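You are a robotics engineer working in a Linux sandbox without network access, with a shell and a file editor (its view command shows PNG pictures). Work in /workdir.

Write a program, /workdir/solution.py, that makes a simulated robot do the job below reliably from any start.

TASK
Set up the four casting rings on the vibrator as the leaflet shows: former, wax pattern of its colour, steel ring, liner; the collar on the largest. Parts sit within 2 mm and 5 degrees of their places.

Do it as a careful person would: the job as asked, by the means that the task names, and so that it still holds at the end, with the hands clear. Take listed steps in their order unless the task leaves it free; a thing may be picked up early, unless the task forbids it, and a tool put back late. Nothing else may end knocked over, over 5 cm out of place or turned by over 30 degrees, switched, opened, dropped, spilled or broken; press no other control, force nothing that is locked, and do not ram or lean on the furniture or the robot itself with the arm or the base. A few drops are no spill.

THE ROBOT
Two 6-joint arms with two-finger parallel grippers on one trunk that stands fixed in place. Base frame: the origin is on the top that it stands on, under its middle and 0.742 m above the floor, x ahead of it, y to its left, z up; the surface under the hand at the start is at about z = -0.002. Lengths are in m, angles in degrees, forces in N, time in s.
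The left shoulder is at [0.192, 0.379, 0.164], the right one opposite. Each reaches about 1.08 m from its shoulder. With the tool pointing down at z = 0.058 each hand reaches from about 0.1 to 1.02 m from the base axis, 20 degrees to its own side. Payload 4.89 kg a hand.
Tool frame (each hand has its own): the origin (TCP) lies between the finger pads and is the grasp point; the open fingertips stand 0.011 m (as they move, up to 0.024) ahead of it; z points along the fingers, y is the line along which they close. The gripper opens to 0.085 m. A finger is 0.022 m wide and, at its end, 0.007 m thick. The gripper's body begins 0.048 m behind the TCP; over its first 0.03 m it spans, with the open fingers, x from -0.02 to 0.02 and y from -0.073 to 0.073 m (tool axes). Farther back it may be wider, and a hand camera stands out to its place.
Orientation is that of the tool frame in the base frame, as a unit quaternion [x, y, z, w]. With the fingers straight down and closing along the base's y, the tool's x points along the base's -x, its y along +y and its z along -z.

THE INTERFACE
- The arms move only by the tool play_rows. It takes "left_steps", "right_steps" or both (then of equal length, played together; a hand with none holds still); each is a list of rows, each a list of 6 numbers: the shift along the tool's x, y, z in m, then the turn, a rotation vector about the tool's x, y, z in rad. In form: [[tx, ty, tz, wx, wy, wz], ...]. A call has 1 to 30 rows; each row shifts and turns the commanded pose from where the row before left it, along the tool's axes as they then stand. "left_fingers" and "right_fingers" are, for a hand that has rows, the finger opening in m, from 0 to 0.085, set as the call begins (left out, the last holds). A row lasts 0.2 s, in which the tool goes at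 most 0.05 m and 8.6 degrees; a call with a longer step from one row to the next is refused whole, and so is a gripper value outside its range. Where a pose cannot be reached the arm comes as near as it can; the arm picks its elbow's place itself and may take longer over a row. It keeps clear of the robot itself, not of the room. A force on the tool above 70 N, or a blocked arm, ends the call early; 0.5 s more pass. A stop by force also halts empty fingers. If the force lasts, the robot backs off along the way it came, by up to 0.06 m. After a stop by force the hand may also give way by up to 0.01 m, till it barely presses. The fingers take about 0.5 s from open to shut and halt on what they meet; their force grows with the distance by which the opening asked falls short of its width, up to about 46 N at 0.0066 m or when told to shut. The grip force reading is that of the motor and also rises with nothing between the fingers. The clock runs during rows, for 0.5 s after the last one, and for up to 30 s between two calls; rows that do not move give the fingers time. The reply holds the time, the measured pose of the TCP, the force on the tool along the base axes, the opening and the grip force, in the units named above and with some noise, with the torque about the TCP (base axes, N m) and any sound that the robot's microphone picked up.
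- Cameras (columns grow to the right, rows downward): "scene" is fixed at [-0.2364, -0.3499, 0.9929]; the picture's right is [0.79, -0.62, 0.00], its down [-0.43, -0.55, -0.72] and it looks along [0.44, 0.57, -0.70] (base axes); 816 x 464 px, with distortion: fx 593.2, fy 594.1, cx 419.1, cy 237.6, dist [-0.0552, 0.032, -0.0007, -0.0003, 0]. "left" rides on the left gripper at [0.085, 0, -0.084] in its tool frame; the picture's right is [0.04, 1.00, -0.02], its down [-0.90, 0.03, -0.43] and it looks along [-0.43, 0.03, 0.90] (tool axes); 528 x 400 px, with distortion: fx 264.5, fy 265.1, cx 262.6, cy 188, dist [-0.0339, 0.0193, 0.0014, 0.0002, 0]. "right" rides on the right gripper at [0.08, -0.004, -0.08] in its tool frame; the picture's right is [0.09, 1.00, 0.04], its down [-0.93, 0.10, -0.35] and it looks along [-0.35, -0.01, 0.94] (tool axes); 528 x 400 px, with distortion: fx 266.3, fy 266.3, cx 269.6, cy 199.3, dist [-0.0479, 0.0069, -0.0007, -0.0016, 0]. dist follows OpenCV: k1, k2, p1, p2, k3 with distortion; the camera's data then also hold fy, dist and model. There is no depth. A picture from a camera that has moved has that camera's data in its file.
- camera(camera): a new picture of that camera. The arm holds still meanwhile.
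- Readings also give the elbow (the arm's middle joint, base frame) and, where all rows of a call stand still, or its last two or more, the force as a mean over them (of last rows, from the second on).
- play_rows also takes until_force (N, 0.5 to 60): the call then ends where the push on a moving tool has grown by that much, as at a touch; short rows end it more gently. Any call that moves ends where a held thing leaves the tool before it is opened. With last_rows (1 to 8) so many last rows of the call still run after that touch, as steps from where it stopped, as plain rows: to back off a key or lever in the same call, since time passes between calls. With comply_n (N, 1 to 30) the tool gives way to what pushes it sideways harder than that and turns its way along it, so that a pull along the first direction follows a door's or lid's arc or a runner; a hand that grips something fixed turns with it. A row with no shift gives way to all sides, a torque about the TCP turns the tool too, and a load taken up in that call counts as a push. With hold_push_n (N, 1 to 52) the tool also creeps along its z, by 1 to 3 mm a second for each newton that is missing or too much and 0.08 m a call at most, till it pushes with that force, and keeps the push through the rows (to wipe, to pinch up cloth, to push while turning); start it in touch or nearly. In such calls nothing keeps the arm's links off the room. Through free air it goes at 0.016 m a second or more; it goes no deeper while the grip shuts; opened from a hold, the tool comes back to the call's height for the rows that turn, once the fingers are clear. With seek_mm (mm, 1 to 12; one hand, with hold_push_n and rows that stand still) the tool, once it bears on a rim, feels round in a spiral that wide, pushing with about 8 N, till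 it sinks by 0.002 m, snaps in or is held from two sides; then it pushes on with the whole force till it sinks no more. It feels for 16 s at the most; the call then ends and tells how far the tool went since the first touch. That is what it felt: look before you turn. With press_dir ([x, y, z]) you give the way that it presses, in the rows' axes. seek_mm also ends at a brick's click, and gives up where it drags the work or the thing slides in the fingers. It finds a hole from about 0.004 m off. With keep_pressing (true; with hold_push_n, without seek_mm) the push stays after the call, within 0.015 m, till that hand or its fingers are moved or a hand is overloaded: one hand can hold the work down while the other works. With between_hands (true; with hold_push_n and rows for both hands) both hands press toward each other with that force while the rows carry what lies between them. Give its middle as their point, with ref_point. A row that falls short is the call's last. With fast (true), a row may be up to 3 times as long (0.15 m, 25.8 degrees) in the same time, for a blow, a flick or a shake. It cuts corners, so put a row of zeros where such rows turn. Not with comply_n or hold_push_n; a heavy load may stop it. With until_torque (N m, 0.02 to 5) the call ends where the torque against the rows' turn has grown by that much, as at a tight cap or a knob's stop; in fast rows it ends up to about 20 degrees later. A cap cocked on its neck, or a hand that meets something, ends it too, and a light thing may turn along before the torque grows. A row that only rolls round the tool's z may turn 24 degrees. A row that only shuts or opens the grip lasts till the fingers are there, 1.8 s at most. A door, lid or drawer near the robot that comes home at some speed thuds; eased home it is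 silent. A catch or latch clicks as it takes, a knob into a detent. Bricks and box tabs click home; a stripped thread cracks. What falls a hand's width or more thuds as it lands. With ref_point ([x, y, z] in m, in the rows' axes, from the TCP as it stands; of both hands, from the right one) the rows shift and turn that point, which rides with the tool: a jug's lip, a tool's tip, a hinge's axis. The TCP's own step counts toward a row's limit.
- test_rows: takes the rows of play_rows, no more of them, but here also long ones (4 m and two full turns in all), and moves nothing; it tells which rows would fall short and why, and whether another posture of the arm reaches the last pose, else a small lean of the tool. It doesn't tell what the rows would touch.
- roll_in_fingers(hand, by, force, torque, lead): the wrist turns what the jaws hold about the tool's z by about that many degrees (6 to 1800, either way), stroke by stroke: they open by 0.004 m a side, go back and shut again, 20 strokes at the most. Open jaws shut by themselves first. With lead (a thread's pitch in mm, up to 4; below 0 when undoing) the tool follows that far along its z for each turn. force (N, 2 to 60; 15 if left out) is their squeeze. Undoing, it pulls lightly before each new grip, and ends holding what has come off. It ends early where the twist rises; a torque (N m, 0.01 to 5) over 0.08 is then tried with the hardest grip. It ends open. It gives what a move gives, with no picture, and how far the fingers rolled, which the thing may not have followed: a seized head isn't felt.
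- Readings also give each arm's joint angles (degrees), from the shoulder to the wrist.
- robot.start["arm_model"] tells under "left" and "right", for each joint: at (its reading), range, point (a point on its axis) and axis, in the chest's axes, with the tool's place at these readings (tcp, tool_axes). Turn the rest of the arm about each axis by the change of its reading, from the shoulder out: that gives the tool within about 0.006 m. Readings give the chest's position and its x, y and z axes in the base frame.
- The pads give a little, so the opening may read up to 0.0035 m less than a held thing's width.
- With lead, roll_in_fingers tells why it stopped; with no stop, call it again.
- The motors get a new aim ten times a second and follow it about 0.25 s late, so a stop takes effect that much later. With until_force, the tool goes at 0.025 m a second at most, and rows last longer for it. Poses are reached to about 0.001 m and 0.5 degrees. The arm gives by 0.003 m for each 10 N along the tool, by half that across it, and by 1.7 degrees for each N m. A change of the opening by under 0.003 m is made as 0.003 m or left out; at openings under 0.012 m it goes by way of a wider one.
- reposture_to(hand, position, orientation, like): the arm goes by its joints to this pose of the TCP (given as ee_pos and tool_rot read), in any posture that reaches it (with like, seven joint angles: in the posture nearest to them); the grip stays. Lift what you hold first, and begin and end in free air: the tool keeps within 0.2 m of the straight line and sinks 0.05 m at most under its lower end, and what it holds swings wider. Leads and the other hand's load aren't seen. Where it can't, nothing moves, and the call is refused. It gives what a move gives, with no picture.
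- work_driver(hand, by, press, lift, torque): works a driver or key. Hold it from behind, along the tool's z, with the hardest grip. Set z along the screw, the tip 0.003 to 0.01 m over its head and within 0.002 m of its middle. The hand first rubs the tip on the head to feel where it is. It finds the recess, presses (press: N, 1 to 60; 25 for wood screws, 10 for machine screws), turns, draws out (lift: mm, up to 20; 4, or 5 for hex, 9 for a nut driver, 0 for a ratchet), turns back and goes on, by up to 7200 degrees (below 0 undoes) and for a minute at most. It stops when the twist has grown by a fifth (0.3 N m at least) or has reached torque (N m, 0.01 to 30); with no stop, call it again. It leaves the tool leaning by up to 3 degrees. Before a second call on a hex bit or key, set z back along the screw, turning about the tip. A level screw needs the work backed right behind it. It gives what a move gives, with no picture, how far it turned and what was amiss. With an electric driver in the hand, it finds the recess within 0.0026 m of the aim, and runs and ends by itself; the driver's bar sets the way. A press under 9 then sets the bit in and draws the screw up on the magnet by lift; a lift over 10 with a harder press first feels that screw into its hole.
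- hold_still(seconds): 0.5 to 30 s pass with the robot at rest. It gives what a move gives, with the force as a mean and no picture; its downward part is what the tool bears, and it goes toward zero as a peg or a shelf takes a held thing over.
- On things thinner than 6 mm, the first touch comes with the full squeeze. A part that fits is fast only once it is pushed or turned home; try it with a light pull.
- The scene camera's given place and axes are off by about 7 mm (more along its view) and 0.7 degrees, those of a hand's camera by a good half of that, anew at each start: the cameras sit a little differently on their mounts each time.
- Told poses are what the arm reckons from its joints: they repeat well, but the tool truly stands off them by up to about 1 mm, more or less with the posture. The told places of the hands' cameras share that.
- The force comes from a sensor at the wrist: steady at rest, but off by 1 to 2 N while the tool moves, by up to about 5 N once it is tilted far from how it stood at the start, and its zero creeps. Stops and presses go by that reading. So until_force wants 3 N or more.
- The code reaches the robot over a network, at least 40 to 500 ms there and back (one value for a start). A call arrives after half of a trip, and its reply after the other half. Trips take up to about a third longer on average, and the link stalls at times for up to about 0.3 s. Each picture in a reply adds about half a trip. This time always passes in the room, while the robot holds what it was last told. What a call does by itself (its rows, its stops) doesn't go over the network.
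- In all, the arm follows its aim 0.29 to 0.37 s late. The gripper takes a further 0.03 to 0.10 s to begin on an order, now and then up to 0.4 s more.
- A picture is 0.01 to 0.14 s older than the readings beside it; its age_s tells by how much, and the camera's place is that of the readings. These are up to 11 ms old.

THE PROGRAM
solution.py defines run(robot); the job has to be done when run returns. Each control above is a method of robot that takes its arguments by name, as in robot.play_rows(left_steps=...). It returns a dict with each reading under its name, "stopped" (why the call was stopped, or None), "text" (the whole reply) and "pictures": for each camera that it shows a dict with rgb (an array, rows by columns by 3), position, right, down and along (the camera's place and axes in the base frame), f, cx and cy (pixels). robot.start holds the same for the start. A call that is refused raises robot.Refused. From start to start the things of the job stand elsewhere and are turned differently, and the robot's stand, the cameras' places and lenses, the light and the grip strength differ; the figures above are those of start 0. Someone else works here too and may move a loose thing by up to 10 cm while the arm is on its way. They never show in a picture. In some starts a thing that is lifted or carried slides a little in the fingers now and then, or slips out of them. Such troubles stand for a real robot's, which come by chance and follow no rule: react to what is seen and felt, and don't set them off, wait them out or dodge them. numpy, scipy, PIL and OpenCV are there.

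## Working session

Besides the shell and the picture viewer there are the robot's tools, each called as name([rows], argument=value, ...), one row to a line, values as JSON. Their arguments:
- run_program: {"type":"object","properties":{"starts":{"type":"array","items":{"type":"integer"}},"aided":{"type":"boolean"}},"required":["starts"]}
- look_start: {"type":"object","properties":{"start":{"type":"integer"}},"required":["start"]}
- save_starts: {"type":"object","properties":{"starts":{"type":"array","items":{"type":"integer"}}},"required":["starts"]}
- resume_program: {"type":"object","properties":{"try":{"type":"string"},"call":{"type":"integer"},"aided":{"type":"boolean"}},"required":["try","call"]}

Start 0 reads:
time: 0.0
left_ee_pos: [0.3504, 0.8995, 0.3298]
left_tool_rot: [0.001, 1.0, 0.0, 0.0]
left_force: [0.0, 0.0, 0.0]
left_wrist_torque: [0.0, 0.0, 0.0]
left_grip_width: 0.0852
left_grasp_force: 0.1
left_joint angles: [-72.7, 7.1, 0.0, 85.0, 92.0, 90.0, -72.7]
left_elbow: [0.0831, 0.468, 0.5861]
right_ee_pos: [0.388, 0.0211, 0.3504]
right_tool_rot: [0.001, 1.0, -0.001, -0.001]
right_force: [0.0, 0.0, 0.0]
right_wrist_torque: [0.0, 0.0, 0.0]
right_grip_width: 0.0852
right_grasp_force: 0.2
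right_joint angles: [39.3, 5.6, 0.0, 83.5, 89.1, 90.0, 39.3]
right_elbow: [0.0879, -0.3879, 0.5871]
chest position: [-0.0, -0.0001, 0.1641]
chest axes: [[1.0, -0.0005, 0.0], [0.0005, 1.0, 0.0], [0.0, 0.0, 1.0]]
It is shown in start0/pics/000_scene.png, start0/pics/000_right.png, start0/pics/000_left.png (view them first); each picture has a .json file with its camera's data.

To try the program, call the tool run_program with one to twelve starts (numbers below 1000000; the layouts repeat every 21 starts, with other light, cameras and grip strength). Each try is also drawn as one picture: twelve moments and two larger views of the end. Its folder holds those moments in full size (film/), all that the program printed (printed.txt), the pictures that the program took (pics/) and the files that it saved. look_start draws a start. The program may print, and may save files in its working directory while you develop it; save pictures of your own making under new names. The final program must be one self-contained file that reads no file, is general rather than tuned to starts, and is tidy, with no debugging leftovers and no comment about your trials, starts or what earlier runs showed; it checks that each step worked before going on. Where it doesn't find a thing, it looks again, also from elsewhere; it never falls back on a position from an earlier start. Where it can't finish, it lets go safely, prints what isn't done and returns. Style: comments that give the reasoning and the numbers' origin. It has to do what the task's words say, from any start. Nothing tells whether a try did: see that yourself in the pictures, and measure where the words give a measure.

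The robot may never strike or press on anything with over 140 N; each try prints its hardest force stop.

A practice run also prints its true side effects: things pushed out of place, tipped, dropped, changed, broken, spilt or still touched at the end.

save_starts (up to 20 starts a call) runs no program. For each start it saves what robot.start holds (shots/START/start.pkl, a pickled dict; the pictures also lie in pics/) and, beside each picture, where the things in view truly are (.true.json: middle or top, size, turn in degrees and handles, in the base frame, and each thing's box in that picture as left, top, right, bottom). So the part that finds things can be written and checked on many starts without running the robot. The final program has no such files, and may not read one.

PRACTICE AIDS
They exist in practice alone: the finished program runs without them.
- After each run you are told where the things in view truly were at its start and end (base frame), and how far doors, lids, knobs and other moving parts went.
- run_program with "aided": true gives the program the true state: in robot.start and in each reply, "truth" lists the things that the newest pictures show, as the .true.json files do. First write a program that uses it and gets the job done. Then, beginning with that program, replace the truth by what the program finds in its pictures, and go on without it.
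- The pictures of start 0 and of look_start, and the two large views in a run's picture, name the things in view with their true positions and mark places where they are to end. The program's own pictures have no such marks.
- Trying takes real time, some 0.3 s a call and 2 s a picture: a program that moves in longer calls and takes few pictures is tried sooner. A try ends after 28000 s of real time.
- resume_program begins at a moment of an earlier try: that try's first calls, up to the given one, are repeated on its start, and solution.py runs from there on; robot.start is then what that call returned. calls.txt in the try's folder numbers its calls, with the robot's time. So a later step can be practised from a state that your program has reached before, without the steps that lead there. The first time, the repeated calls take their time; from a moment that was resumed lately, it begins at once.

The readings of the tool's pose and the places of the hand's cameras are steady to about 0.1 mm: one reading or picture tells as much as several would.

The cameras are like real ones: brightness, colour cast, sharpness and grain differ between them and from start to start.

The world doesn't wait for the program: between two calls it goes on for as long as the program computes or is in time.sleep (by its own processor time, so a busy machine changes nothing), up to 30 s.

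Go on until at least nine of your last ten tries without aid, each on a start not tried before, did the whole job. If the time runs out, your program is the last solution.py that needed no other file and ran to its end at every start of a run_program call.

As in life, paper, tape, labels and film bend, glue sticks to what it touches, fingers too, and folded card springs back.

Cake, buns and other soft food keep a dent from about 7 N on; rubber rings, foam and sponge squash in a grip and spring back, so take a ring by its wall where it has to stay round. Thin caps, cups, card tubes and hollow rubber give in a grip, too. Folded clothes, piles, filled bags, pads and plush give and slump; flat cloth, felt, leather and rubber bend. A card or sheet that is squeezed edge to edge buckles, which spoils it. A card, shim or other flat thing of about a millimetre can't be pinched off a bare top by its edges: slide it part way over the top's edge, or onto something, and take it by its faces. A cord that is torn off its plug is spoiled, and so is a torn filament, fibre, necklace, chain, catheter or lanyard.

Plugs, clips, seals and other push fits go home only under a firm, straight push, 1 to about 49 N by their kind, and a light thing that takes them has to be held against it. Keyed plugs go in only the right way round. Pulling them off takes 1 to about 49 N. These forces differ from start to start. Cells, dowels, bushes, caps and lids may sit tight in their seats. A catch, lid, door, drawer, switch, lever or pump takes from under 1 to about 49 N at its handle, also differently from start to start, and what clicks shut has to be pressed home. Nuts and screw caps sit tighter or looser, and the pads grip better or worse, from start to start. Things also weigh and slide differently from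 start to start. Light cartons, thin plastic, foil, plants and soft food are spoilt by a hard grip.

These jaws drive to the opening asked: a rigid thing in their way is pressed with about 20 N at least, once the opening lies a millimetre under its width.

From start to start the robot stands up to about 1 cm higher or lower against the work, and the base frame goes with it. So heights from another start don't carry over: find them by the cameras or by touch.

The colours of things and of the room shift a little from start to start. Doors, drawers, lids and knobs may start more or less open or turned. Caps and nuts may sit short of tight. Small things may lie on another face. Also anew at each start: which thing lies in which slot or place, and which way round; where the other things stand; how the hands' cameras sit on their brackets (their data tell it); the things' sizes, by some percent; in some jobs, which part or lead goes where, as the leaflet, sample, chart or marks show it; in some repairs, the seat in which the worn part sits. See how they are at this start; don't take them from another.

```bash
cd /workdir; ls -laR . | head -60; cat start0/pics/*.json; nproc; free -g; python3 -c "import cv2, scipy, numpy; print(cv2.__version__, scipy.__version__, numpy.__version__)"
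```

```text
.:
total 16
drwxr-xr-x  4 agent agent 4096 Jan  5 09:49 .
drwxr-xr-x 22 root  root  4096 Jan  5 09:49 ..
drwxr-xr-x  2 agent agent 4096 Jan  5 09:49 pics
drwxr-xr-x  3 agent agent 4096 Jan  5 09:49 start0

./pics:
total 8
drwxr-xr-x 2 agent agent 4096 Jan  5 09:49 .
drwxr-xr-x 4 agent agent 4096 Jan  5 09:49 ..

./start0:
total 12
drwxr-xr-x 3 agent agent 4096 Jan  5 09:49 .
drwxr-xr-x 4 agent agent 4096 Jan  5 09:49 ..
drwxr-xr-x 2 agent agent 4096 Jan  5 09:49 pics

./start0/pics:
total 1204
drwxr-xr-x 2 agent agent   4096 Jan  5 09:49 .
drwxr-xr-x 3 agent agent   4096 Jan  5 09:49 ..
-rw-r--r-- 1 agent agent    275 Jan  1  1970 000_left.json
-rw-r--r-- 1 agent agent 288504 Jan  1  1970 000_left.png
-rw-r--r-- 1 agent agent    280 Jan  1  1970 000_right.json
-rw-r--r-- 1 agent agent 349716 Jan  1  1970 000_right.png
-rw-r--r-- 1 agent agent    276 Jan  1  1970 000_scene.json
-rw-r--r-- 1 agent agent 565451 Jan  1  1970 000_scene.png
{"position": [0.2641, 0.9007, 0.4116], "right": [-0.0403, 0.999, 0.0198], "down": [0.9011, 0.0278, 0.4328], "along": [0.4317, 0.0352, -0.9013], "f": 264.5, "cx": 262.6, "cy": 188.0, "fy": 265.1, "dist": [-0.0339, 0.0193, 0.0014, 0.0002, 0], "model": "radial", "age_s": 0.082}{"position": [0.3092, 0.0168, 0.4309], "right": [-0.0879, 0.9953, -0.0412], "down": [0.9322, 0.0967, 0.3489], "along": [0.3512, -0.0076, -0.9363], "f": 266.3, "cx": 269.6, "cy": 199.3, "fy": 266.3, "dist": [-0.0479, 0.0069, -0.0007, -0.0016, 0], "model": "radial", "age_s": 0.101}{"position": [-0.2364, -0.3499, 0.9929], "right": [0.7874, -0.6165, 0.0], "down": [-0.429, -0.548, -0.7181], "along": [0.4427, 0.5654, -0.696], "f": 593.2, "cx": 419.1, "cy": 237.6, "fy": 594.1, "dist": [-0.0552, 0.032, -0.0007, -0.0003, 0], "model": "radial", "age_s": 0.082}2
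               total        used        free      shared  buff/cache   available
Mem:               3           0           3           0           0           3
Swap:              0           0           0
4.12.0 1.16.1 2.3.5
```

View /workdir/start0/pics/000_scene.png

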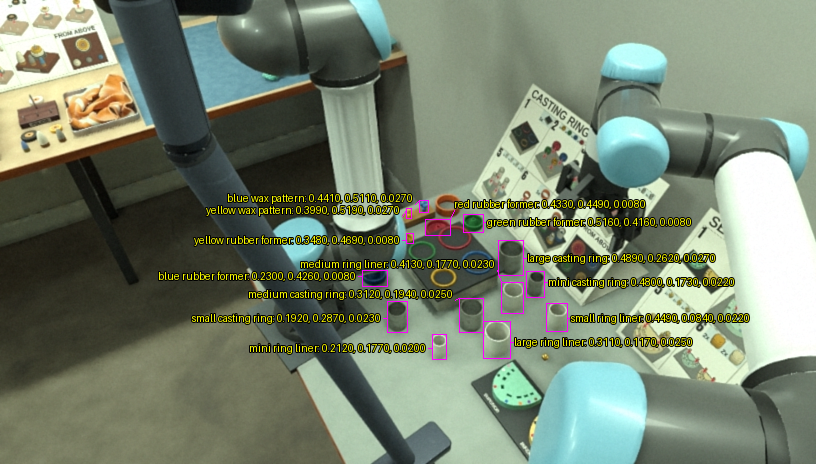

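View /workdir/start0/pics/000_right.png

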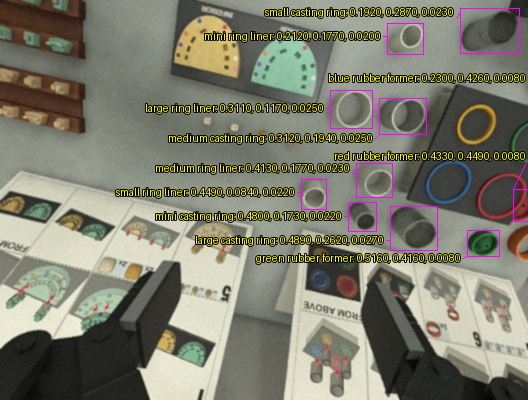

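View /workdir/start0/pics/000_left.png

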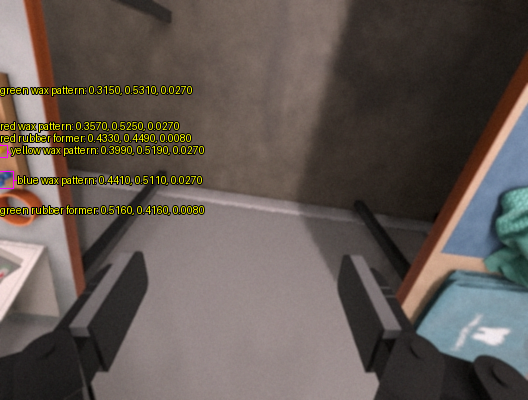

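save_starts(starts=[0,1,2,3,4,5,6,7,8,9,10])

```text
shots/0: start.pkl, pics/000_scene.true.json, pics/000_right.true.json, pics/000_left.true.json
shots/1: start.pkl, pics/000_scene.true.json, pics/000_right.true.json, pics/000_left.true.json
shots/2: start.pkl, pics/000_scene.true.json, pics/000_right.true.json, pics/000_left.true.json
shots/3: start.pkl, pics/000_scene.true.json, pics/000_right.true.json, pics/000_left.true.json
shots/4: start.pkl, pics/000_scene.true.json, pics/000_right.true.json, pics/000_left.true.json
shots/5: start.pkl, pics/000_scene.true.json, pics/000_right.true.json, pics/000_left.true.json
shots/6: start.pkl, pics/000_scene.true.json, pics/000_right.true.json, pics/000_left.true.json
shots/7: start.pkl, pics/000_scene.true.json, pics/000_right.true.json, pics/000_left.true.json
shots/8: start.pkl, pics/000_scene.true.json, pics/000_right.true.json, pics/000_left.true.json
shots/9: start.pkl, pics/000_scene.true.json, pics/000_right.true.json, pics/000_left.true.json
shots/10: start.pkl, pics/000_scene.true.json, pics/000_right.true.json, pics/000_left.true.json
```

```bash
cd /workdir; ls -R shots/0; cat shots/0/pics/000_scene.true.json; echo; cat shots/0/pics/000_right.true.json | head -c 3000; python3 -c "
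import pickle
d=pickle.load(open('shots/0/start.pkl','rb'))
for k,v in d.items():
    if k!='pictures': print(k, v)
print({k:list(v.keys()) for k,v in d['pictures'].items()})
"
```

```text
shots/0:
pics
start.pkl

shots/0/pics:
000_left.json
000_left.png
000_left.true.json
000_right.json
000_right.png
000_right.true.json
000_scene.json
000_scene.png
000_scene.true.json
{"time_s": 0.0, "things": [{"name": "red rubber former", "centre": [0.433, 0.449, 0.008], "size": [0.062, 0.062, 0.02], "yaw": -98.0, "tilt": 0, "foot_top_z": [-0.002, 0.018], "box": [425, 219, 450, 235]}, {"name": "red wax pattern", "centre": [0.357, 0.525, 0.027], "size": [0.028, 0.028, 0.034], "yaw": -98.0, "tilt": 0, "foot_top_z": [0.01, 0.044]}, {"name": "large casting ring", "centre": [0.489, 0.262, 0.027], "size": [0.053, 0.053, 0.057], "yaw": -115.0, "tilt": 0, "foot_top_z": [-0.002, 0.055], "box": [498, 240, 523, 275]}, {"name": "large ring liner", "centre": [0.311, 0.117, 0.025], "size": [0.049, 0.049, 0.054], "yaw": -119.0, "tilt": 0, "foot_top_z": [-0.002, 0.052], "box": [483, 321, 510, 358]}, {"name": "blue rubber former", "centre": [0.23, 0.426, 0.008], "size": [0.055, 0.055, 0.02], "yaw": -124.0, "tilt": 0, "foot_top_z": [-0.002, 0.018], "box": [362, 270, 387, 286]}, {"name": "blue wax pattern", "centre": [0.441, 0.511, 0.027], "size": [0.02, 0.022, 0.034], "yaw": -98.0, "tilt": 0, "foot_top_z": [0.01, 0.044], "box": [419, 200, 428, 212]}, {"name": "medium casting ring", "centre": [0.312, 0.194, 0.025], "size": [0.046, 0.046, 0.054], "yaw": -95.0, "tilt": 0, "foot_top_z": [-0.002, 0.052], "box": [459, 298, 483, 332]}, {"name": "medium ring liner", "centre": [0.413, 0.177, 0.023], "size": [0.042, 0.042, 0.051], "yaw": -97.0, "tilt": 0, "foot_top_z": [-0.002, 0.049], "box": [501, 282, 523, 313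]}, {"name": "green rubber former", "centre": [0.516, 0.416, 0.008], "size": [0.048, 0.048, 0.02], "yaw": -84.0, "tilt": 0, "foot_top_z": [-0.002, 0.018], "box": [463, 214, 483, 232]}, {"name": "green wax pattern", "centre": [0.315, 0.531, 0.027], "size": [0.02, 0.012, 0.034], "yaw": -98.0, "tilt": 0, "foot_top_z": [0.01, 0.044]}, {"name": "small casting ring", "centre": [0.192, 0.287, 0.023], "size": [0.04, 0.04, 0.051], "yaw": -70.0, "tilt": 0, "foot_top_z": [-0.002, 0.049], "box": [387, 301, 407, 332]}, {"name": "small ring liner", "centre": [0.449, 0.084, 0.022], "size": [0.035, 0.035, 0.048], "yaw": -135.0, "tilt": 0, "foot_top_z": [-0.002, 0.046], "box": [546, 303, 567, 331]}, {"name": "yellow rubber former", "centre": [0.348, 0.469, 0.008], "size": [0.042, 0.042, 0.02], "yaw": -102.0, "tilt": 0, "foot_top_z": [-0.002, 0.018], "box": [406, 233, 413, 243]}, {"name": "yellow wax pattern", "centre": [0.399, 0.519, 0.027], "size": [0.012, 0.012, 0.034], "yaw": -98.0, "tilt": 0, "foot_top_z": [0.01, 0.044], "box": [406, 208, 411, 218]}, {"name": "mini casting ring", "centre": [0.48, 0.173, 0.022], "size": [0.033, 0.033, 0.048], "yaw": -80.0, "tilt": 0, "foot_top_z": [-0.002, 0.046], "box": [526, 271, 544, 297]}, {"name": "mini ring liner", "centre": [0.212, 0.177, 0.02], "size": [0.028, 0.028, 0.045], "yaw": -122.0, "tilt": 0, "foot_top_z": [-0.002, 0.042], "box": [432, 334, 446, 359]}]}
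{"time_s": 0.0, "things": [{"name": "red rubber former", "centre": [0.433, 0.449, 0.008], "size": [0.062, 0.062, 0.02], "yaw": -98.0, "tilt": 0, "foot_top_z": [-0.002, 0.018], "box": [513, 189, 540, 221]}, {"name": "red wax pattern", "centre": [0.357, 0.525, 0.027], "size": [0.028, 0.028, 0.034], "yaw": -98.0, "tilt": 0, "foot_top_z": [0.01, 0.044]}, {"name": "large casting ring", "centre": [0.489, 0.262, 0.027], "size": [0.053, 0.053, 0.057], "yaw": -115.0, "tilt": 0, "foot_top_z": [-0.002, 0.055], "box": [390, 206, 437, 250]}, {"name": "large ring liner", "centre": [0.311, 0.117, 0.025], "size": [0.049, 0.049, 0.054], "yaw": -119.0, "tilt": 0, "foot_top_z": [-0.002, 0.052], "box": [330, 90, 372, 128]}, {"name": "blue rubber former", "centre": [0.23, 0.426, 0.008], "size": [0.055, 0.055, 0.02], "yaw": -124.0, "tilt": 0, "foot_top_z": [-0.002, 0.018], "box": [535, 67, 542, 94]}, {"name": "blue wax pattern", "centre": [0.441, 0.511, 0.027], "size": [0.02, 0.022, 0.034], "yaw": -98.0, "tilt": 0, "foot_top_z": [0.01, 0.044]}, {"name": "medium casting ring", "centre": [0.312, 0.194, 0.025], "size": [0.046, 0.046, 0.054], "yaw": -95.0, "tilt": 0, "foot_top_z": [-0.002, 0.052], "box": [379, 98, 426, 134]}, {"name": "medium ring liner", "centre": [0.413, 0.177, 0.023], "size": [0.042, 0.042, 0.051], "yaw": -97.0, "tilt": 0, "foot_top_z": [-0.002, 0.049], "box": [356, 163, 392, 197]}, {"name": "green rubber former", "centre": [0.516, 0.416, 0.008], "size": [0.048, 0.048, 0.02], "yaw": -84.0, "tilt": 0, "foot_top_z": [-0.002, 0.018], "box": [467, 230, 499, 256]}, {"name": "green wax pattern", "centre": [0.315, 0.531, 0.027], "size": [0.02, 0.012, 0.034], "yaw": -98.0, "tilt": 0, "foot_top_z": [0.01, 0.044]}, {"name": "small casting ring", "centre": [0.192, 0.287, 0.023], "size":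 [0.04, 0.04, 0.051], "yaw": -70.0, "tilt": 0, "foot_top_z": [-0.002, 0.049], "box": [460, 8, 519, 53]}, {"name": "small ring liner", "centre": [0.449, 0.084, 0.022], "size": [0.035, 0.035, 0.048], "yaw": -135.0, "tilt": 0, "foot_top_z": [-0.002, 0.046], "box": [301, 179, 326, 209]}, {"name": "yellow rubber former", "centre": [0.348, 0.469, 0.008], "size": [0.042, 0.042, 0.02], "yaw": -102.0, "tilt": 0, "foot_top_z": [-0.002, 0.018]}, {"name": "yellow wax pattern", "centre": [0.399, 0.519, 0.027], "size": [0.012, 0.012, 0.034], "yaw": -98.0, "tilt": 0, "foot_top_z": [0.01, 0.044]}, {"name": "mini casting ring", "centre": [0.48, 0.173, 0.022], "size": [0.033, 0.033, 0.048], "yaw": -80.0, "tilt": 0, "foot_top_z": [-0.002, 0.046], "box": [348, 202, 376, 231]}, {"name": "mini ring liner", "centre": [0.212, 0.177, 0.02], "size": [0.028, 0.028, 0.045], "yaw": -122.0, "tilt": 0, "foot_top_z": [-0.002, 0.042], "box": [387, 23, 423, 54]}]}stopped None
text time: 0.0
left_ee_pos: [0.3504, 0.8995, 0.3298]
left_tool_rot: [0.001, 1.0, 0.0, 0.0]
left_force: [0.0, 0.0, 0.0]
left_wrist_torque: [0.0, 0.0, 0.0]
left_grip_width: 0.0852
left_grasp_force: 0.1
left_joint angles: [-72.7, 7.1, 0.0, 85.0, 92.0, 90.0, -72.7]
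left_elbow: [0.0831, 0.468, 0.5861]
right_ee_pos: [0.388, 0.0211, 0.3504]
right_tool_rot: [0.001, 1.0, -0.001, -0.001]
right_force: [0.0, 0.0, 0.0]
right_wrist_torque: [0.0, 0.0, 0.0]
right_grip_width: 0.0852
right_grasp_force: 0.2
right_joint angles: [39.3, 5.6, 0.0, 83.5, 89.1, 90.0, 39.3]
right_elbow: [0.0879, -0.3879, 0.5871]
chest position: [-0.0, -0.0001, 0.1641]
chest axes: [[1.0, -0.0005, 0.0], [0.0005, 1.0, 0.0], [0.0, 0.0, 1.0]]
time 0.0
left_ee_pos [0.3504, 0.8995, 0.3298]
left_tool_rot [0.001, 1.0, 0.0, 0.0]
left_force [0.0, 0.0, 0.0]
left_wrist_torque [0.0, 0.0, 0.0]
left_grip_width 0.0852
left_grasp_force 0.1
left_joint angles [-72.7, 7.1, 0.0, 85.0, 92.0, 90.0, -72.7]
left_elbow [0.0831, 0.468, 0.5861]
right_ee_pos [0.388, 0.0211, 0.3504]
right_tool_rot [0.001, 1.0, -0.001, -0.001]
right_force [0.0, 0.0, 0.0]
right_wrist_torque [0.0, 0.0, 0.0]
right_grip_width 0.0852
right_grasp_force 0.2
right_joint angles [39.3, 5.6, 0.0, 83.5, 89.1, 90.0, 39.3]
right_elbow [0.0879, -0.3879, 0.5871]
chest position [-0.0, -0.0001, 0.1641]
chest axes [[1.0, -0.0005, 0.0], [0.0005, 1.0, 0.0], [0.0, 0.0, 1.0]]
arm_model {'left': {'at': [-72.67, 7.08, 0.0, 84.96, 92.03, 90.02, -72.7], 'range': [[-170.0, 170.0], [-95.0, 112.0], [0.0, 0.0], [2.0, 164.0], [-66.0, 273.0], [-170.0, 170.0], [-175.0, 175.0]], 'point': [[0.06, 0.42, 0.0], [0.1917, 0.3789, 0.0], [0.1917, 0.3789, 0.0], [0.0823, 0.4679, 0.4218], [0.199, 0.8419, 0.4079], [0.3202, 0.804, 0.4079], [0.35, 0.8995, 0.3079]], 'axis': [[0.0, 0.0, -1.0], [-0.9546, 0.2979, 0.0], [0.0, 0.0, 0.0], [-0.9546, 0.2979, 0.0], [0.9546, -0.2979, 0.0], [0.2979, 0.9546, -0.0001], [0.0004, 0.0, 1.0]], 'slides': [False, False, False, False, False, False, False], 'tcp': [0.3499, 0.8995, 0.1658], 'tool_axes': [[-1.0, 0.0005, 0.0004], [0.0005, 1.0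, 0.0], [-0.0004, 0.0, -1.0]]}, 'right': {'at': [39.28, 5.64, 0.0, 83.54, 89.08, 90.03, 39.33], 'range': [[-170.0, 170.0], [-95.0, 112.0], [0.0, 0.0], [2.0, 164.0], [-66.0, 273.0], [-170.0, 170.0], [-175.0, 175.0]], 'point': [[0.06, -0.42, 0.0], [-0.0274, -0.3132, 0.0], [-0.0274, -0.3132, 0.0], [0.0879, -0.3882, 0.423], [0.3913, -0.14, 0.4286], [0.3109, -0.0417, 0.4286], [0.3882, 0.0215, 0.3285]], 'axis': [[0.0, 0.0, 1.0], [-0.6331, 0.7741, 0.0], [0.0, 0.0, 0.0], [-0.6331, 0.7741, 0.0], [0.6331, -0.7741, 0.0], [-0.7741, -0.6331, 0.0017], [-0.001, -0.0014, -1.0]], 'slides': [False, False, False, False, False, False, False], 'tcp': [0.3881, 0.0213, 0.1864], 'tool_axes': [[-1.0, 0.0009, 0.001], [0.0009, 1.0, -0.0014], [-0.001, -0.0014, -1.0]]}}
{'scene': ['position', 'right', 'down', 'along', 'f', 'cx', 'cy', 'fy', 'dist', 'model', 'age_s', 'rgb'], 'right': ['position', 'right', 'down', 'along', 'f', 'cx', 'cy', 'fy', 'dist', 'model', 'age_s', 'rgb'], 'left': ['position', 'right', 'down', 'along', 'f', 'cx', 'cy', 'fy', 'dist', 'model', 'age_s', 'rgb']}
```

save_starts(starts=[11,12,13,14,15,16,17,18,19,20])

```text
shots/11: start.pkl, pics/000_scene.true.json, pics/000_right.true.json, pics/000_left.true.json
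shots/12: start.pkl, pics/000_scene.true.json, pics/000_right.true.json, pics/000_left.true.json
shots/13: start.pkl, pics/000_scene.true.json, pics/000_right.true.json, pics/000_left.true.json
shots/14: start.pkl, pics/000_scene.true.json, pics/000_right.true.json, pics/000_left.true.json
shots/15: start.pkl, pics/000_scene.true.json, pics/000_right.true.json, pics/000_left.true.json
shots/16: start.pkl, pics/000_scene.true.json, pics/000_right.true.json, pics/000_left.true.json
shots/17: start.pkl, pics/000_scene.true.json, pics/000_right.true.json, pics/000_left.true.json
shots/18: start.pkl, pics/000_scene.true.json, pics/000_right.true.json, pics/000_left.true.json
shots/19: start.pkl, pics/000_scene.true.json, pics/000_right.true.json, pics/000_left.true.json
shots/20: start.pkl, pics/000_scene.true.json, pics/000_right.true.json, pics/000_left.true.json
```

```bash
cd /workdir; mkdir -p tmp; cat > mont.py <<'E'
import sys, cv2, numpy as np
def mont(files, cols, out, scale=1.0, crop=None, labels=None):
    ims=[]
    for i,f in enumerate(files):
        im=cv2.imread(f) if isinstance(f,str) else f
        if crop: im=im[crop[1]:crop[3],crop[0]:crop[2]]
        if scale!=1: im=cv2.resize(im,None,fx=scale,fy=scale,interpolation=cv2.INTER_CUBIC if scale>1 else cv2.INTER_AREA)
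        im=im.copy()
        if labels: cv2.putText(im,str(labels[i]),(3,14),0,0.5,(0,255,255),1)
        ims.append(im)
    h=max(i.shape[0] for i in ims); w=max(i.shape[1] for i in ims)
    rows=(len(ims)+cols-1)//cols
    o=np.zeros((rows*h,cols*w,3),np.uint8)
    for k,i in enumerate(ims):
        o[k//cols*h:k//cols*h+i.shape[0],k%cols*w:k%cols*w+i.shape[1]]=i
    cv2.imwrite(out,o)
E
python3 -c "
from mont import *
mont([f'shots/{i}/pics/000_scene.png' for i in range(12)],3,'tmp/a.png',1.0,crop=(216,60,816,464),labels=range(12))
mont([f'shots/{i}/pics/000_right.png' for i in range(12)],3,'tmp/b.png',1.0,labels=range(12))
"
python3 - <<'E'
import json,pickle
import numpy as np
names=None
for i in range(21):
    T={}
    for c in ('scene','right','left'):
        for t in json.load(open(f'/workdir/shots/{i}/pics/000_{c}.true.json'))['things']: T[t['name']]=t
    d=pickle.load(open(f'/workdir/shots/{i}/start.pkl','rb'))
    P=np.array([t['centre'] for t in T.values()])
    print(i,len(T),d['left_ee_pos'],d['right_ee_pos'],P.min(0),P.max(0), [ (T[n]['size'][0],T[n]['size'][2]) for n in T if 'casting' in n], [n for n in T if not any(k in n for k in ('former','wax','ring'))])
E
```

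```text
0 16 [0.3504, 0.8995, 0.3298] [0.388, 0.0211, 0.3504] [0.192 0.084 0.008] [0.516 0.531 0.027] [(0.053, 0.057), (0.046, 0.054), (0.04, 0.051), (0.033, 0.048)] []
1 16 [0.2075, 0.9196, 0.3313] [0.473, 0.0427, 0.274] [0.185 0.159 0.005] [0.494 0.582 0.024] [(0.054, 0.058), (0.047, 0.055), (0.04, 0.052), (0.033, 0.048)] []
2 15 [0.2071, 0.9181, 0.2683] [0.4742, 0.0175, 0.3256] [ 0.185 -0.022 -0.003] [0.501 0.547 0.021] [(0.051, 0.055), (0.045, 0.052), (0.038, 0.049), (0.032, 0.046)] ['orange overflow collar', 'gold crown', 'porcelain crown']
3 16 [0.2075, 0.919, 0.2903] [0.3866, 0.0363, 0.331] [0.176 0.094 0.005] [0.504 0.542 0.023] [(0.051, 0.055), (0.045, 0.052), (0.038, 0.049), (0.031, 0.046)] []
4 16 [0.2071, 0.9208, 0.2585] [0.5608, 0.0052, 0.3143] [0.169 0.108 0.005] [0.521 0.573 0.022] [(0.047, 0.051), (0.041, 0.048), (0.035, 0.045), (0.029, 0.043)] []
5 16 [0.2899, 0.766, 0.2559] [0.4729, 0.0436, 0.2918] [0.136 0.022 0.002] [0.494 0.456 0.021] [(0.051, 0.055), (0.045, 0.052), (0.038, 0.049), (0.032, 0.046)] ['orange overflow collar']
6 16 [0.2063, 0.9262, 0.2685] [0.6534, -0.2819, 0.272] [0.153 0.148 0.004] [0.492 0.564 0.022] [(0.05, 0.054), (0.043, 0.051), (0.037, 0.048), (0.031, 0.045)] []
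7 16 [0.2068, 0.9265, 0.285] [0.4674, 0.0843, 0.2976] [0.223 0.151 0.009] [0.505 0.568 0.027] [(0.049, 0.053), (0.043, 0.05), (0.037, 0.047), (0.03, 0.044)] ['orange overflow collar']
8 16 [0.2084, 0.9173, 0.3374] [0.4738, 0.0378, 0.2824] [ 0.161  0.051 -0.002] [0.492 0.539 0.023] [(0.053, 0.057), (0.046, 0.054), (0.039, 0.051), (0.032, 0.047)] ['orange overflow collar', 'gold crown']
9 16 [0.4157, 0.461, 0.3551] [0.4709, 0.0617, 0.2745] [0.21  0.098 0.005] [0.518 0.555 0.023] [(0.051, 0.055), (0.045, 0.052), (0.038, 0.049), (0.032, 0.046)] []
10 16 [0.3494, 0.9012, 0.3009] [0.3851, 0.0481, 0.3668] [0.188 0.132 0.006] [0.546 0.556 0.023] [(0.046, 0.05), (0.04, 0.047), (0.034, 0.044), (0.029, 0.042)] ['orange overflow collar']
11 16 [0.2079, 0.9164, 0.2844] [0.3874, 0.0248, 0.3714] [0.186 0.127 0.008] [0.461 0.593 0.027] [(0.051, 0.055), (0.045, 0.052), (0.038, 0.049), (0.032, 0.046)] []
12 16 [0.2069, 0.923, 0.3267] [0.3877, 0.0343, 0.3605] [0.162 0.136 0.007] [0.477 0.562 0.024] [(0.048, 0.052), (0.042, 0.049), (0.035, 0.046), (0.029, 0.043)] []
13 16 [0.2077, 0.9197, 0.3204] [0.3844, 0.054, 0.3184] [0.232 0.113 0.004] [0.546 0.56  0.021] [(0.046, 0.05), (0.04, 0.047), (0.034, 0.044), (0.028, 0.042)] ['orange overflow collar']
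14 16 [0.1602, 0.8005, 0.2664] [0.474, 0.0272, 0.3155] [0.18  0.067 0.   ] [0.527 0.551 0.018] [(0.048, 0.052), (0.042, 0.049), (0.036, 0.046), (0.03, 0.044)] []
15 16 [0.2075, 0.9198, 0.3601] [0.3854, 0.049, 0.3494] [0.157 0.107 0.001] [0.504 0.554 0.019] [(0.05, 0.054), (0.044, 0.051), (0.037, 0.048), (0.031, 0.045)] []
16 16 [0.2081, 0.9159, 0.3241] [0.4708, 0.0633, 0.2733] [ 0.156  0.068 -0.004] [0.452 0.593 0.019] [(0.05, 0.054), (0.044, 0.051), (0.037, 0.048), (0.031, 0.045)] ['orange overflow collar', 'gold crown']
17 16 [0.207, 0.9249, 0.2818] [0.4733, 0.0332, 0.3047] [0.169 0.169 0.002] [0.512 0.573 0.02 ] [(0.048, 0.052), (0.042, 0.049), (0.036, 0.046), (0.03, 0.043)] ['orange overflow collar']
18 16 [0.3499, 0.8967, 0.3105] [0.4663, 0.0869, 0.3079] [0.174 0.113 0.005] [0.502 0.561 0.022] [(0.047, 0.051), (0.041, 0.048), (0.035, 0.045), (0.029, 0.042)] []
19 16 [0.2076, 0.9161, 0.3233] [0.383, 0.066, 0.3634] [0.185 0.119 0.009] [0.495 0.581 0.026] [(0.048, 0.052), (0.042, 0.049), (0.036, 0.046), (0.03, 0.043)] []
20 16 [0.1603, 0.8013, 0.3168] [0.466, 0.0918, 0.3219] [0.183 0.111 0.005] [0.532 0.538 0.023] [(0.051, 0.055), (0.045, 0.052), (0.038, 0.049), (0.031, 0.046)] []
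```

View /workdir/tmp/a.png

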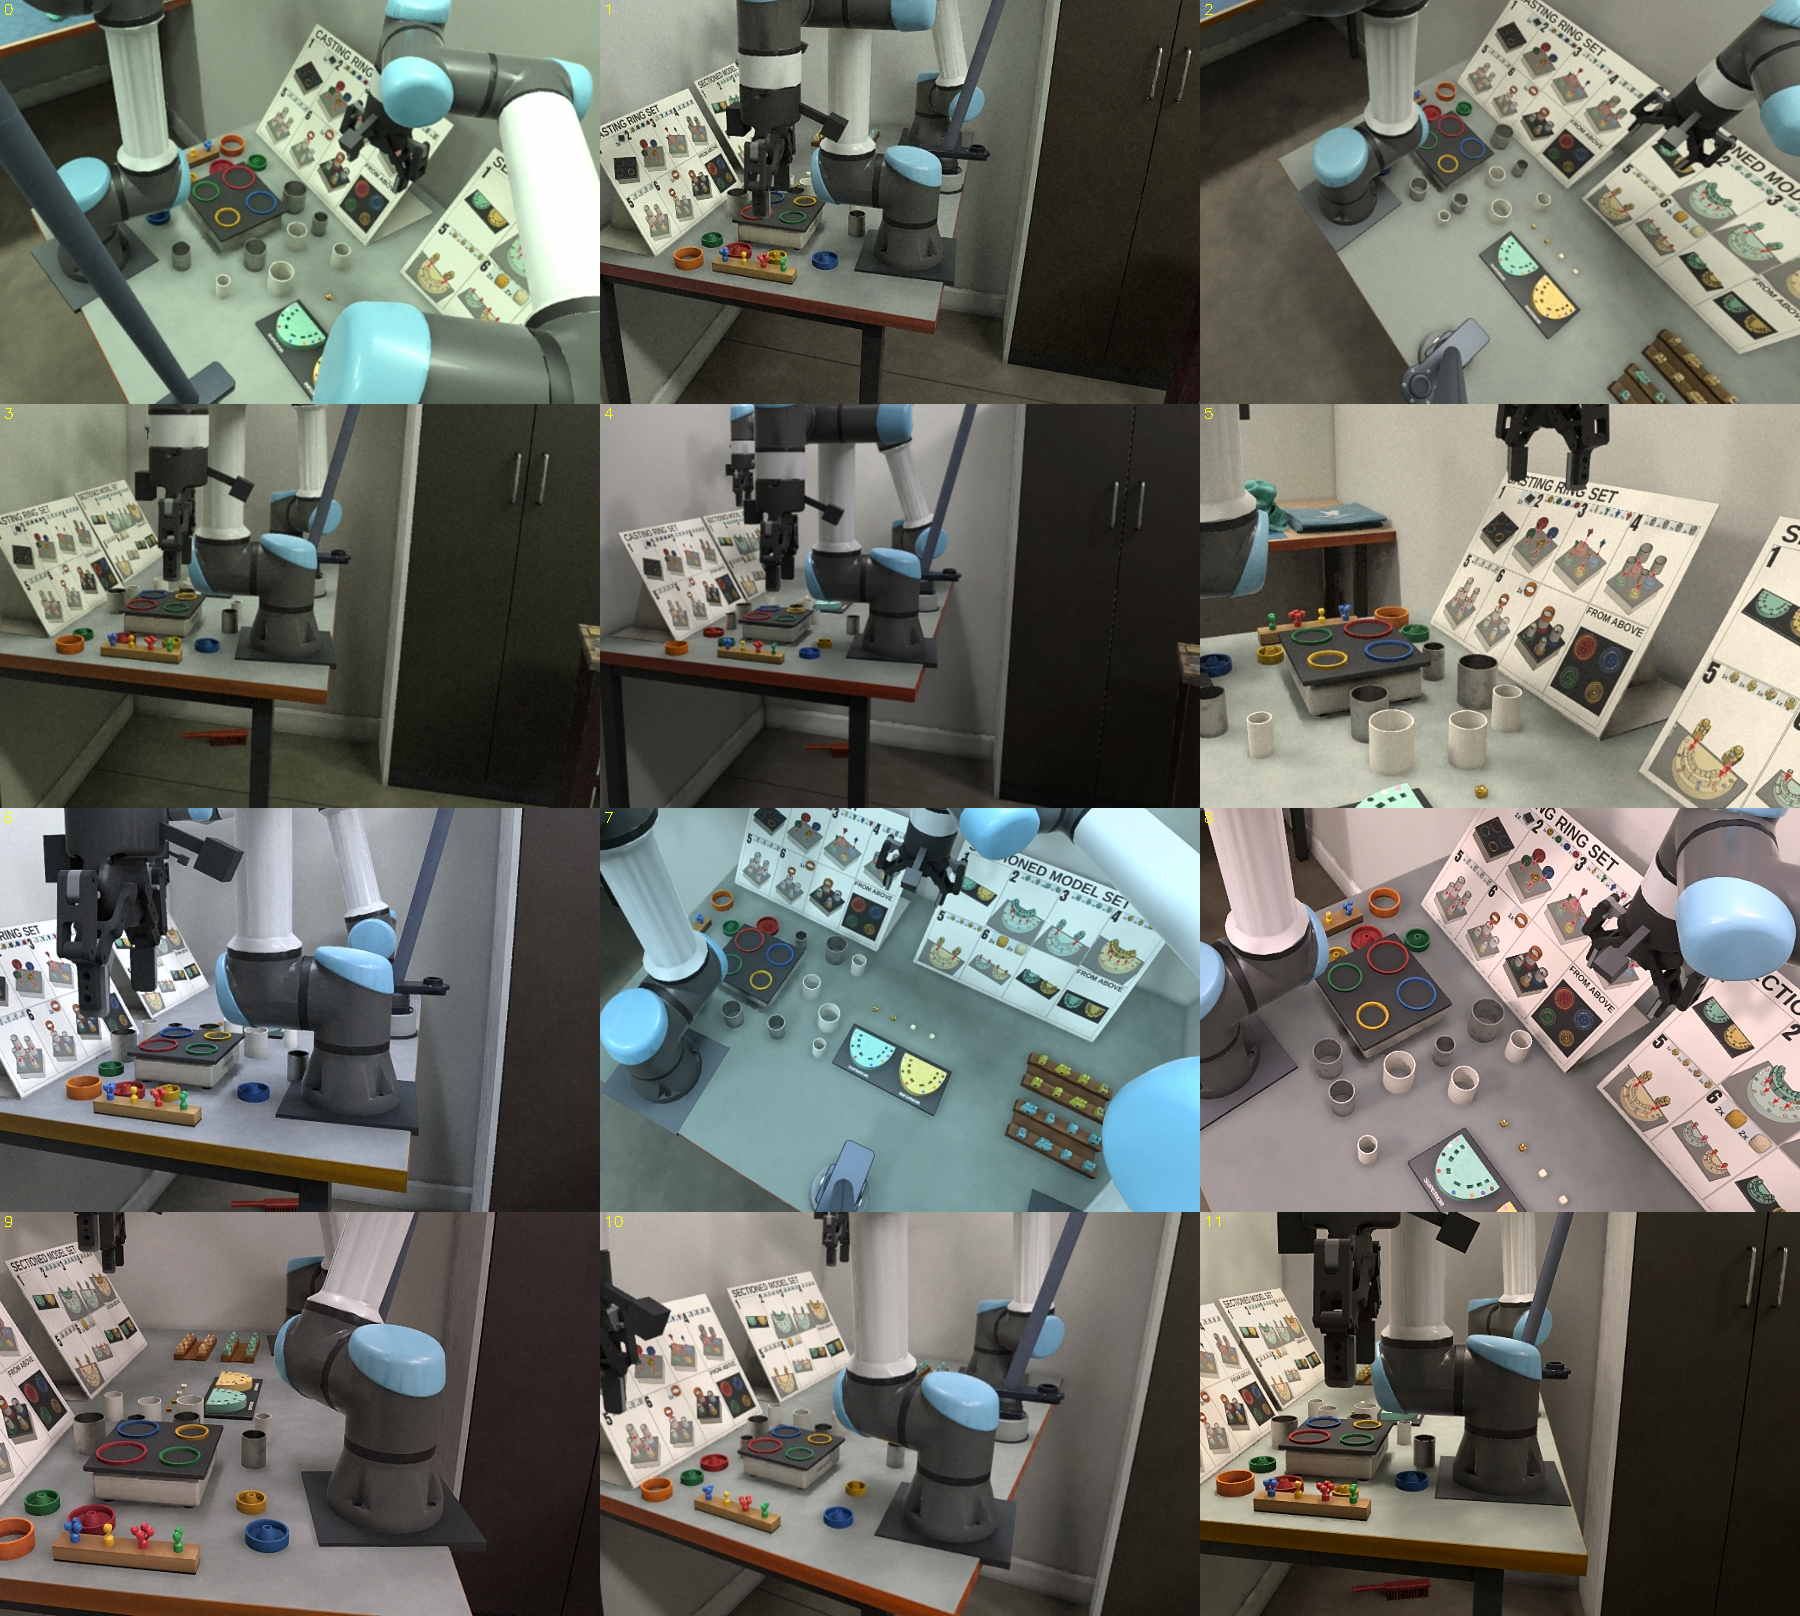

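View /workdir/tmp/b.png

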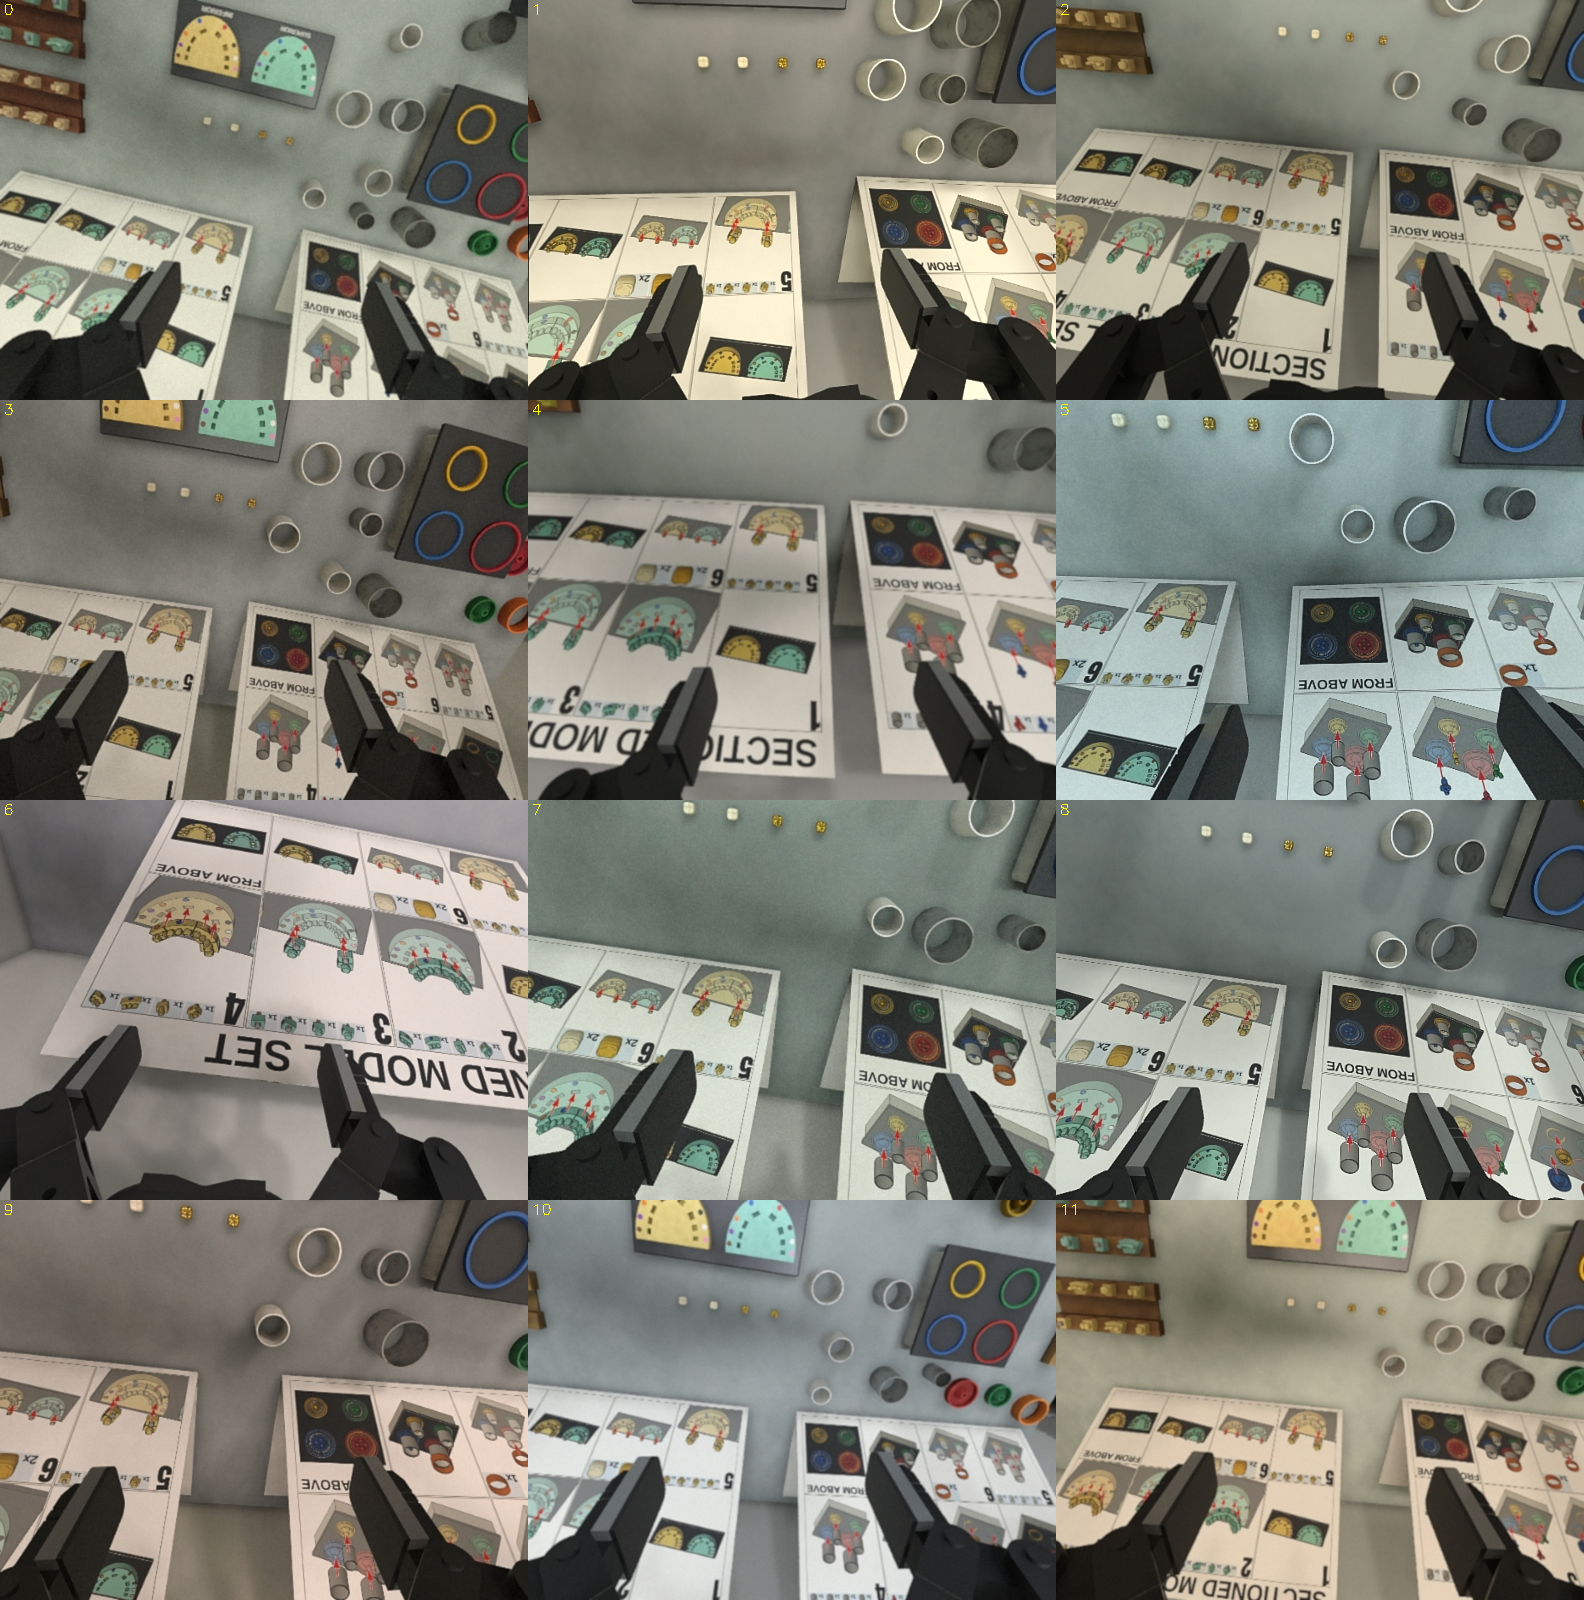

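```bash
cd /workdir; python3 - <<'E'
import json,pickle
import numpy as np
from scipy.spatial.transform import Rotation as Ro
np.set_printoptions(precision=3,suppress=True,linewidth=200)
for i in range(21):
    d=pickle.load(open(f'/workdir/shots/{i}/start.pkl','rb'))
    s=f'{i:2d} '
    for h in ('left','right'):
        p=d['pictures'][h]; R=Ro.from_quat(d[h+'_tool_rot']).as_matrix()
        s+=f"{h[0]} {p['rgb'].shape[:2]} f={p['f']:.0f} pos={R.T@(np.array(p['position'])-d[h+'_ee_pos'])} al={R.T@np.array(p['along'])} "
    print(s, d['arm_model']['left']['point'][0], d['chest position'])
E
python3 -c "
from mont import *
import cv2
a=cv2.imread('shots/9/pics/000_scene.png')[230:440,180:540]
b=cv2.imread('shots/5/pics/000_scene.png')[120:420,400:760]
mont([a,b],1,'tmp/a.png',3.5)
"
```

```text
 0 l (400, 528) f=264 pos=[ 0.086  0.001 -0.082] al=[-0.432  0.036  0.901] r (400, 528) f=266 pos=[ 0.079 -0.005 -0.08 ] al=[-0.353 -0.005  0.936]  [0.06, 0.42, 0.0] [-0.0, -0.0001, 0.1641]
 1 l (400, 528) f=273 pos=[ 0.085 -0.002 -0.083] al=[-0.385  0.036  0.922] r (400, 528) f=286 pos=[ 0.085 -0.004 -0.083] al=[-0.434  0.06   0.899]  [0.06, 0.42, 0.0] [-0.0001, -0.0001, 0.1641]
 2 l (400, 528) f=298 pos=[ 0.08   0.008 -0.078] al=[-0.423  0.067  0.904] r (400, 528) f=262 pos=[ 0.083  0.002 -0.085] al=[-0.5   -0.064  0.863]  [0.06, 0.42, 0.0] [-0.0002, 0.0002, 0.164]
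 3 l (400, 528) f=266 pos=[ 0.086  0.006 -0.082] al=[-0.463  0.003  0.886] r (400, 528) f=294 pos=[ 0.081  0.004 -0.085] al=[-0.437  0.044  0.898]  [0.06, 0.42, 0.0] [-0.0001, -0.0003, 0.1641]
 4 l (400, 528) f=303 pos=[ 0.081  0.006 -0.082] al=[-0.443  0.048  0.895] r (400, 528) f=284 pos=[ 0.082 -0.003 -0.079] al=[-0.434 -0.043  0.9  ]  [0.06, 0.42, 0.0] [0.0002, -0.0002, 0.164]
 5 l (400, 528) f=305 pos=[ 0.079  0.005 -0.08 ] al=[-0.481  0.031  0.876] r (400, 528) f=312 pos=[ 0.076 -0.006 -0.079] al=[-0.403 -0.059  0.913]  [0.06, 0.42, 0.0] [0.0002, 0.0002, 0.1638]
 6 l (400, 528) f=317 pos=[ 0.083  0.003 -0.077] al=[-0.48  -0.038  0.877] r (400, 528) f=261 pos=[ 0.082  0.005 -0.081] al=[-0.499  0.05   0.865]  [0.06, 0.42, 0.0] [-0.0002, -0.0001, 0.1639]
 7 l (400, 528) f=308 pos=[ 0.077  0.005 -0.077] al=[-0.486 -0.044  0.873] r (400, 528) f=320 pos=[ 0.083 -0.003 -0.08 ] al=[-0.469 -0.017  0.883]  [0.06, 0.42, 0.0] [-0.0001, -0.0001, 0.164]
 8 l (400, 528) f=283 pos=[ 0.077  0.007 -0.077] al=[-0.485  0.054  0.873] r (400, 528) f=288 pos=[ 0.083  0.003 -0.083] al=[-0.39   0.032  0.92 ]  [0.06, 0.42, 0.0] [-0.0002, 0.0001, 0.1639]
 9 l (400, 528) f=296 pos=[ 0.082  0.003 -0.081] al=[-0.49  -0.015  0.872] r (400, 528) f=315 pos=[ 0.079 -0.003 -0.081] al=[-0.461  0.066  0.885]  [0.06, 0.42, 0.0] [0.0, -0.0, 0.164]
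10 l (400, 528) f=255 pos=[ 0.076 -0.003 -0.078] al=[-0.415 -0.04   0.909] r (400, 528) f=289 pos=[ 0.078 -0.002 -0.082] al=[-0.427  0.046  0.903]  [0.06, 0.42, 0.0] [-0.0001, 0.0, 0.1641]
11 l (400, 528) f=298 pos=[ 0.083 -0.003 -0.076] al=[-0.414 -0.046  0.909] r (400, 528) f=289 pos=[ 0.077  0.003 -0.08 ] al=[-0.433 -0.023  0.901]  [0.06, 0.42, 0.0] [0.0001, 0.0, 0.1639]
12 l (400, 528) f=323 pos=[ 0.083  0.002 -0.081] al=[-0.478 -0.011  0.878] r (400, 528) f=252 pos=[ 0.081  0.005 -0.08 ] al=[-0.368 -0.051  0.928]  [0.06, 0.42, 0.0] [-0.0001, 0.0, 0.1639]
13 l (400, 528) f=312 pos=[ 0.083 -0.005 -0.079] al=[-0.456 -0.044  0.889] r (400, 528) f=297 pos=[ 0.077 -0.001 -0.085] al=[-0.378 -0.034  0.925]  [0.06, 0.42, 0.0] [0.0001, -0.0002, 0.1638]
14 l (400, 528) f=304 pos=[ 0.076 -0.002 -0.076] al=[-0.441  0.052  0.896] r (400, 528) f=302 pos=[ 0.08   0.004 -0.082] al=[-0.439 -0.065  0.896]  [0.06, 0.42, 0.0] [-0.0001, -0.0, 0.1641]
15 l (400, 528) f=315 pos=[ 0.081  0.001 -0.083] al=[-0.385 -0.017  0.923] r (400, 528) f=259 pos=[ 0.078 -0.002 -0.08 ] al=[-0.427  0.043  0.903]  [0.06, 0.42, 0.0] [-0.0001, 0.0001, 0.1639]
16 l (400, 528) f=332 pos=[ 0.076  0.006 -0.077] al=[-0.48   0.048  0.876] r (400, 528) f=259 pos=[ 0.077  0.004 -0.085] al=[-0.42   0.031  0.907]  [0.06, 0.42, 0.0] [0.0002, -0.0001, 0.1639]
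17 l (400, 528) f=264 pos=[ 0.083 -0.004 -0.079] al=[-0.506  0.063  0.86 ] r (400, 528) f=278 pos=[ 0.08  -0.004 -0.08 ] al=[-0.367 -0.02   0.93 ]  [0.06, 0.42, 0.0] [0.0001, -0.0, 0.1641]
18 l (400, 528) f=278 pos=[ 0.079 -0.005 -0.082] al=[-0.373  0.044  0.927] r (400, 528) f=292 pos=[ 0.078 -0.006 -0.081] al=[-0.416  0.035  0.909]  [0.06, 0.42, 0.0] [-0.0001, -0.0001, 0.164]
19 l (400, 528) f=310 pos=[ 0.078 -0.004 -0.079] al=[-0.478 -0.05   0.877] r (400, 528) f=271 pos=[ 0.077  0.002 -0.082] al=[-0.436 -0.06   0.898]  [0.06, 0.42, 0.0] [0.0001, 0.0, 0.1641]
20 l (400, 528) f=306 pos=[ 0.081  0.004 -0.077] al=[-0.446  0.028  0.895] r (400, 528) f=317 pos=[ 0.083 -0.004 -0.084] al=[-0.365  0.048  0.93 ]  [0.06, 0.42, 0.0] [0.0001, -0.0002, 0.164]
```

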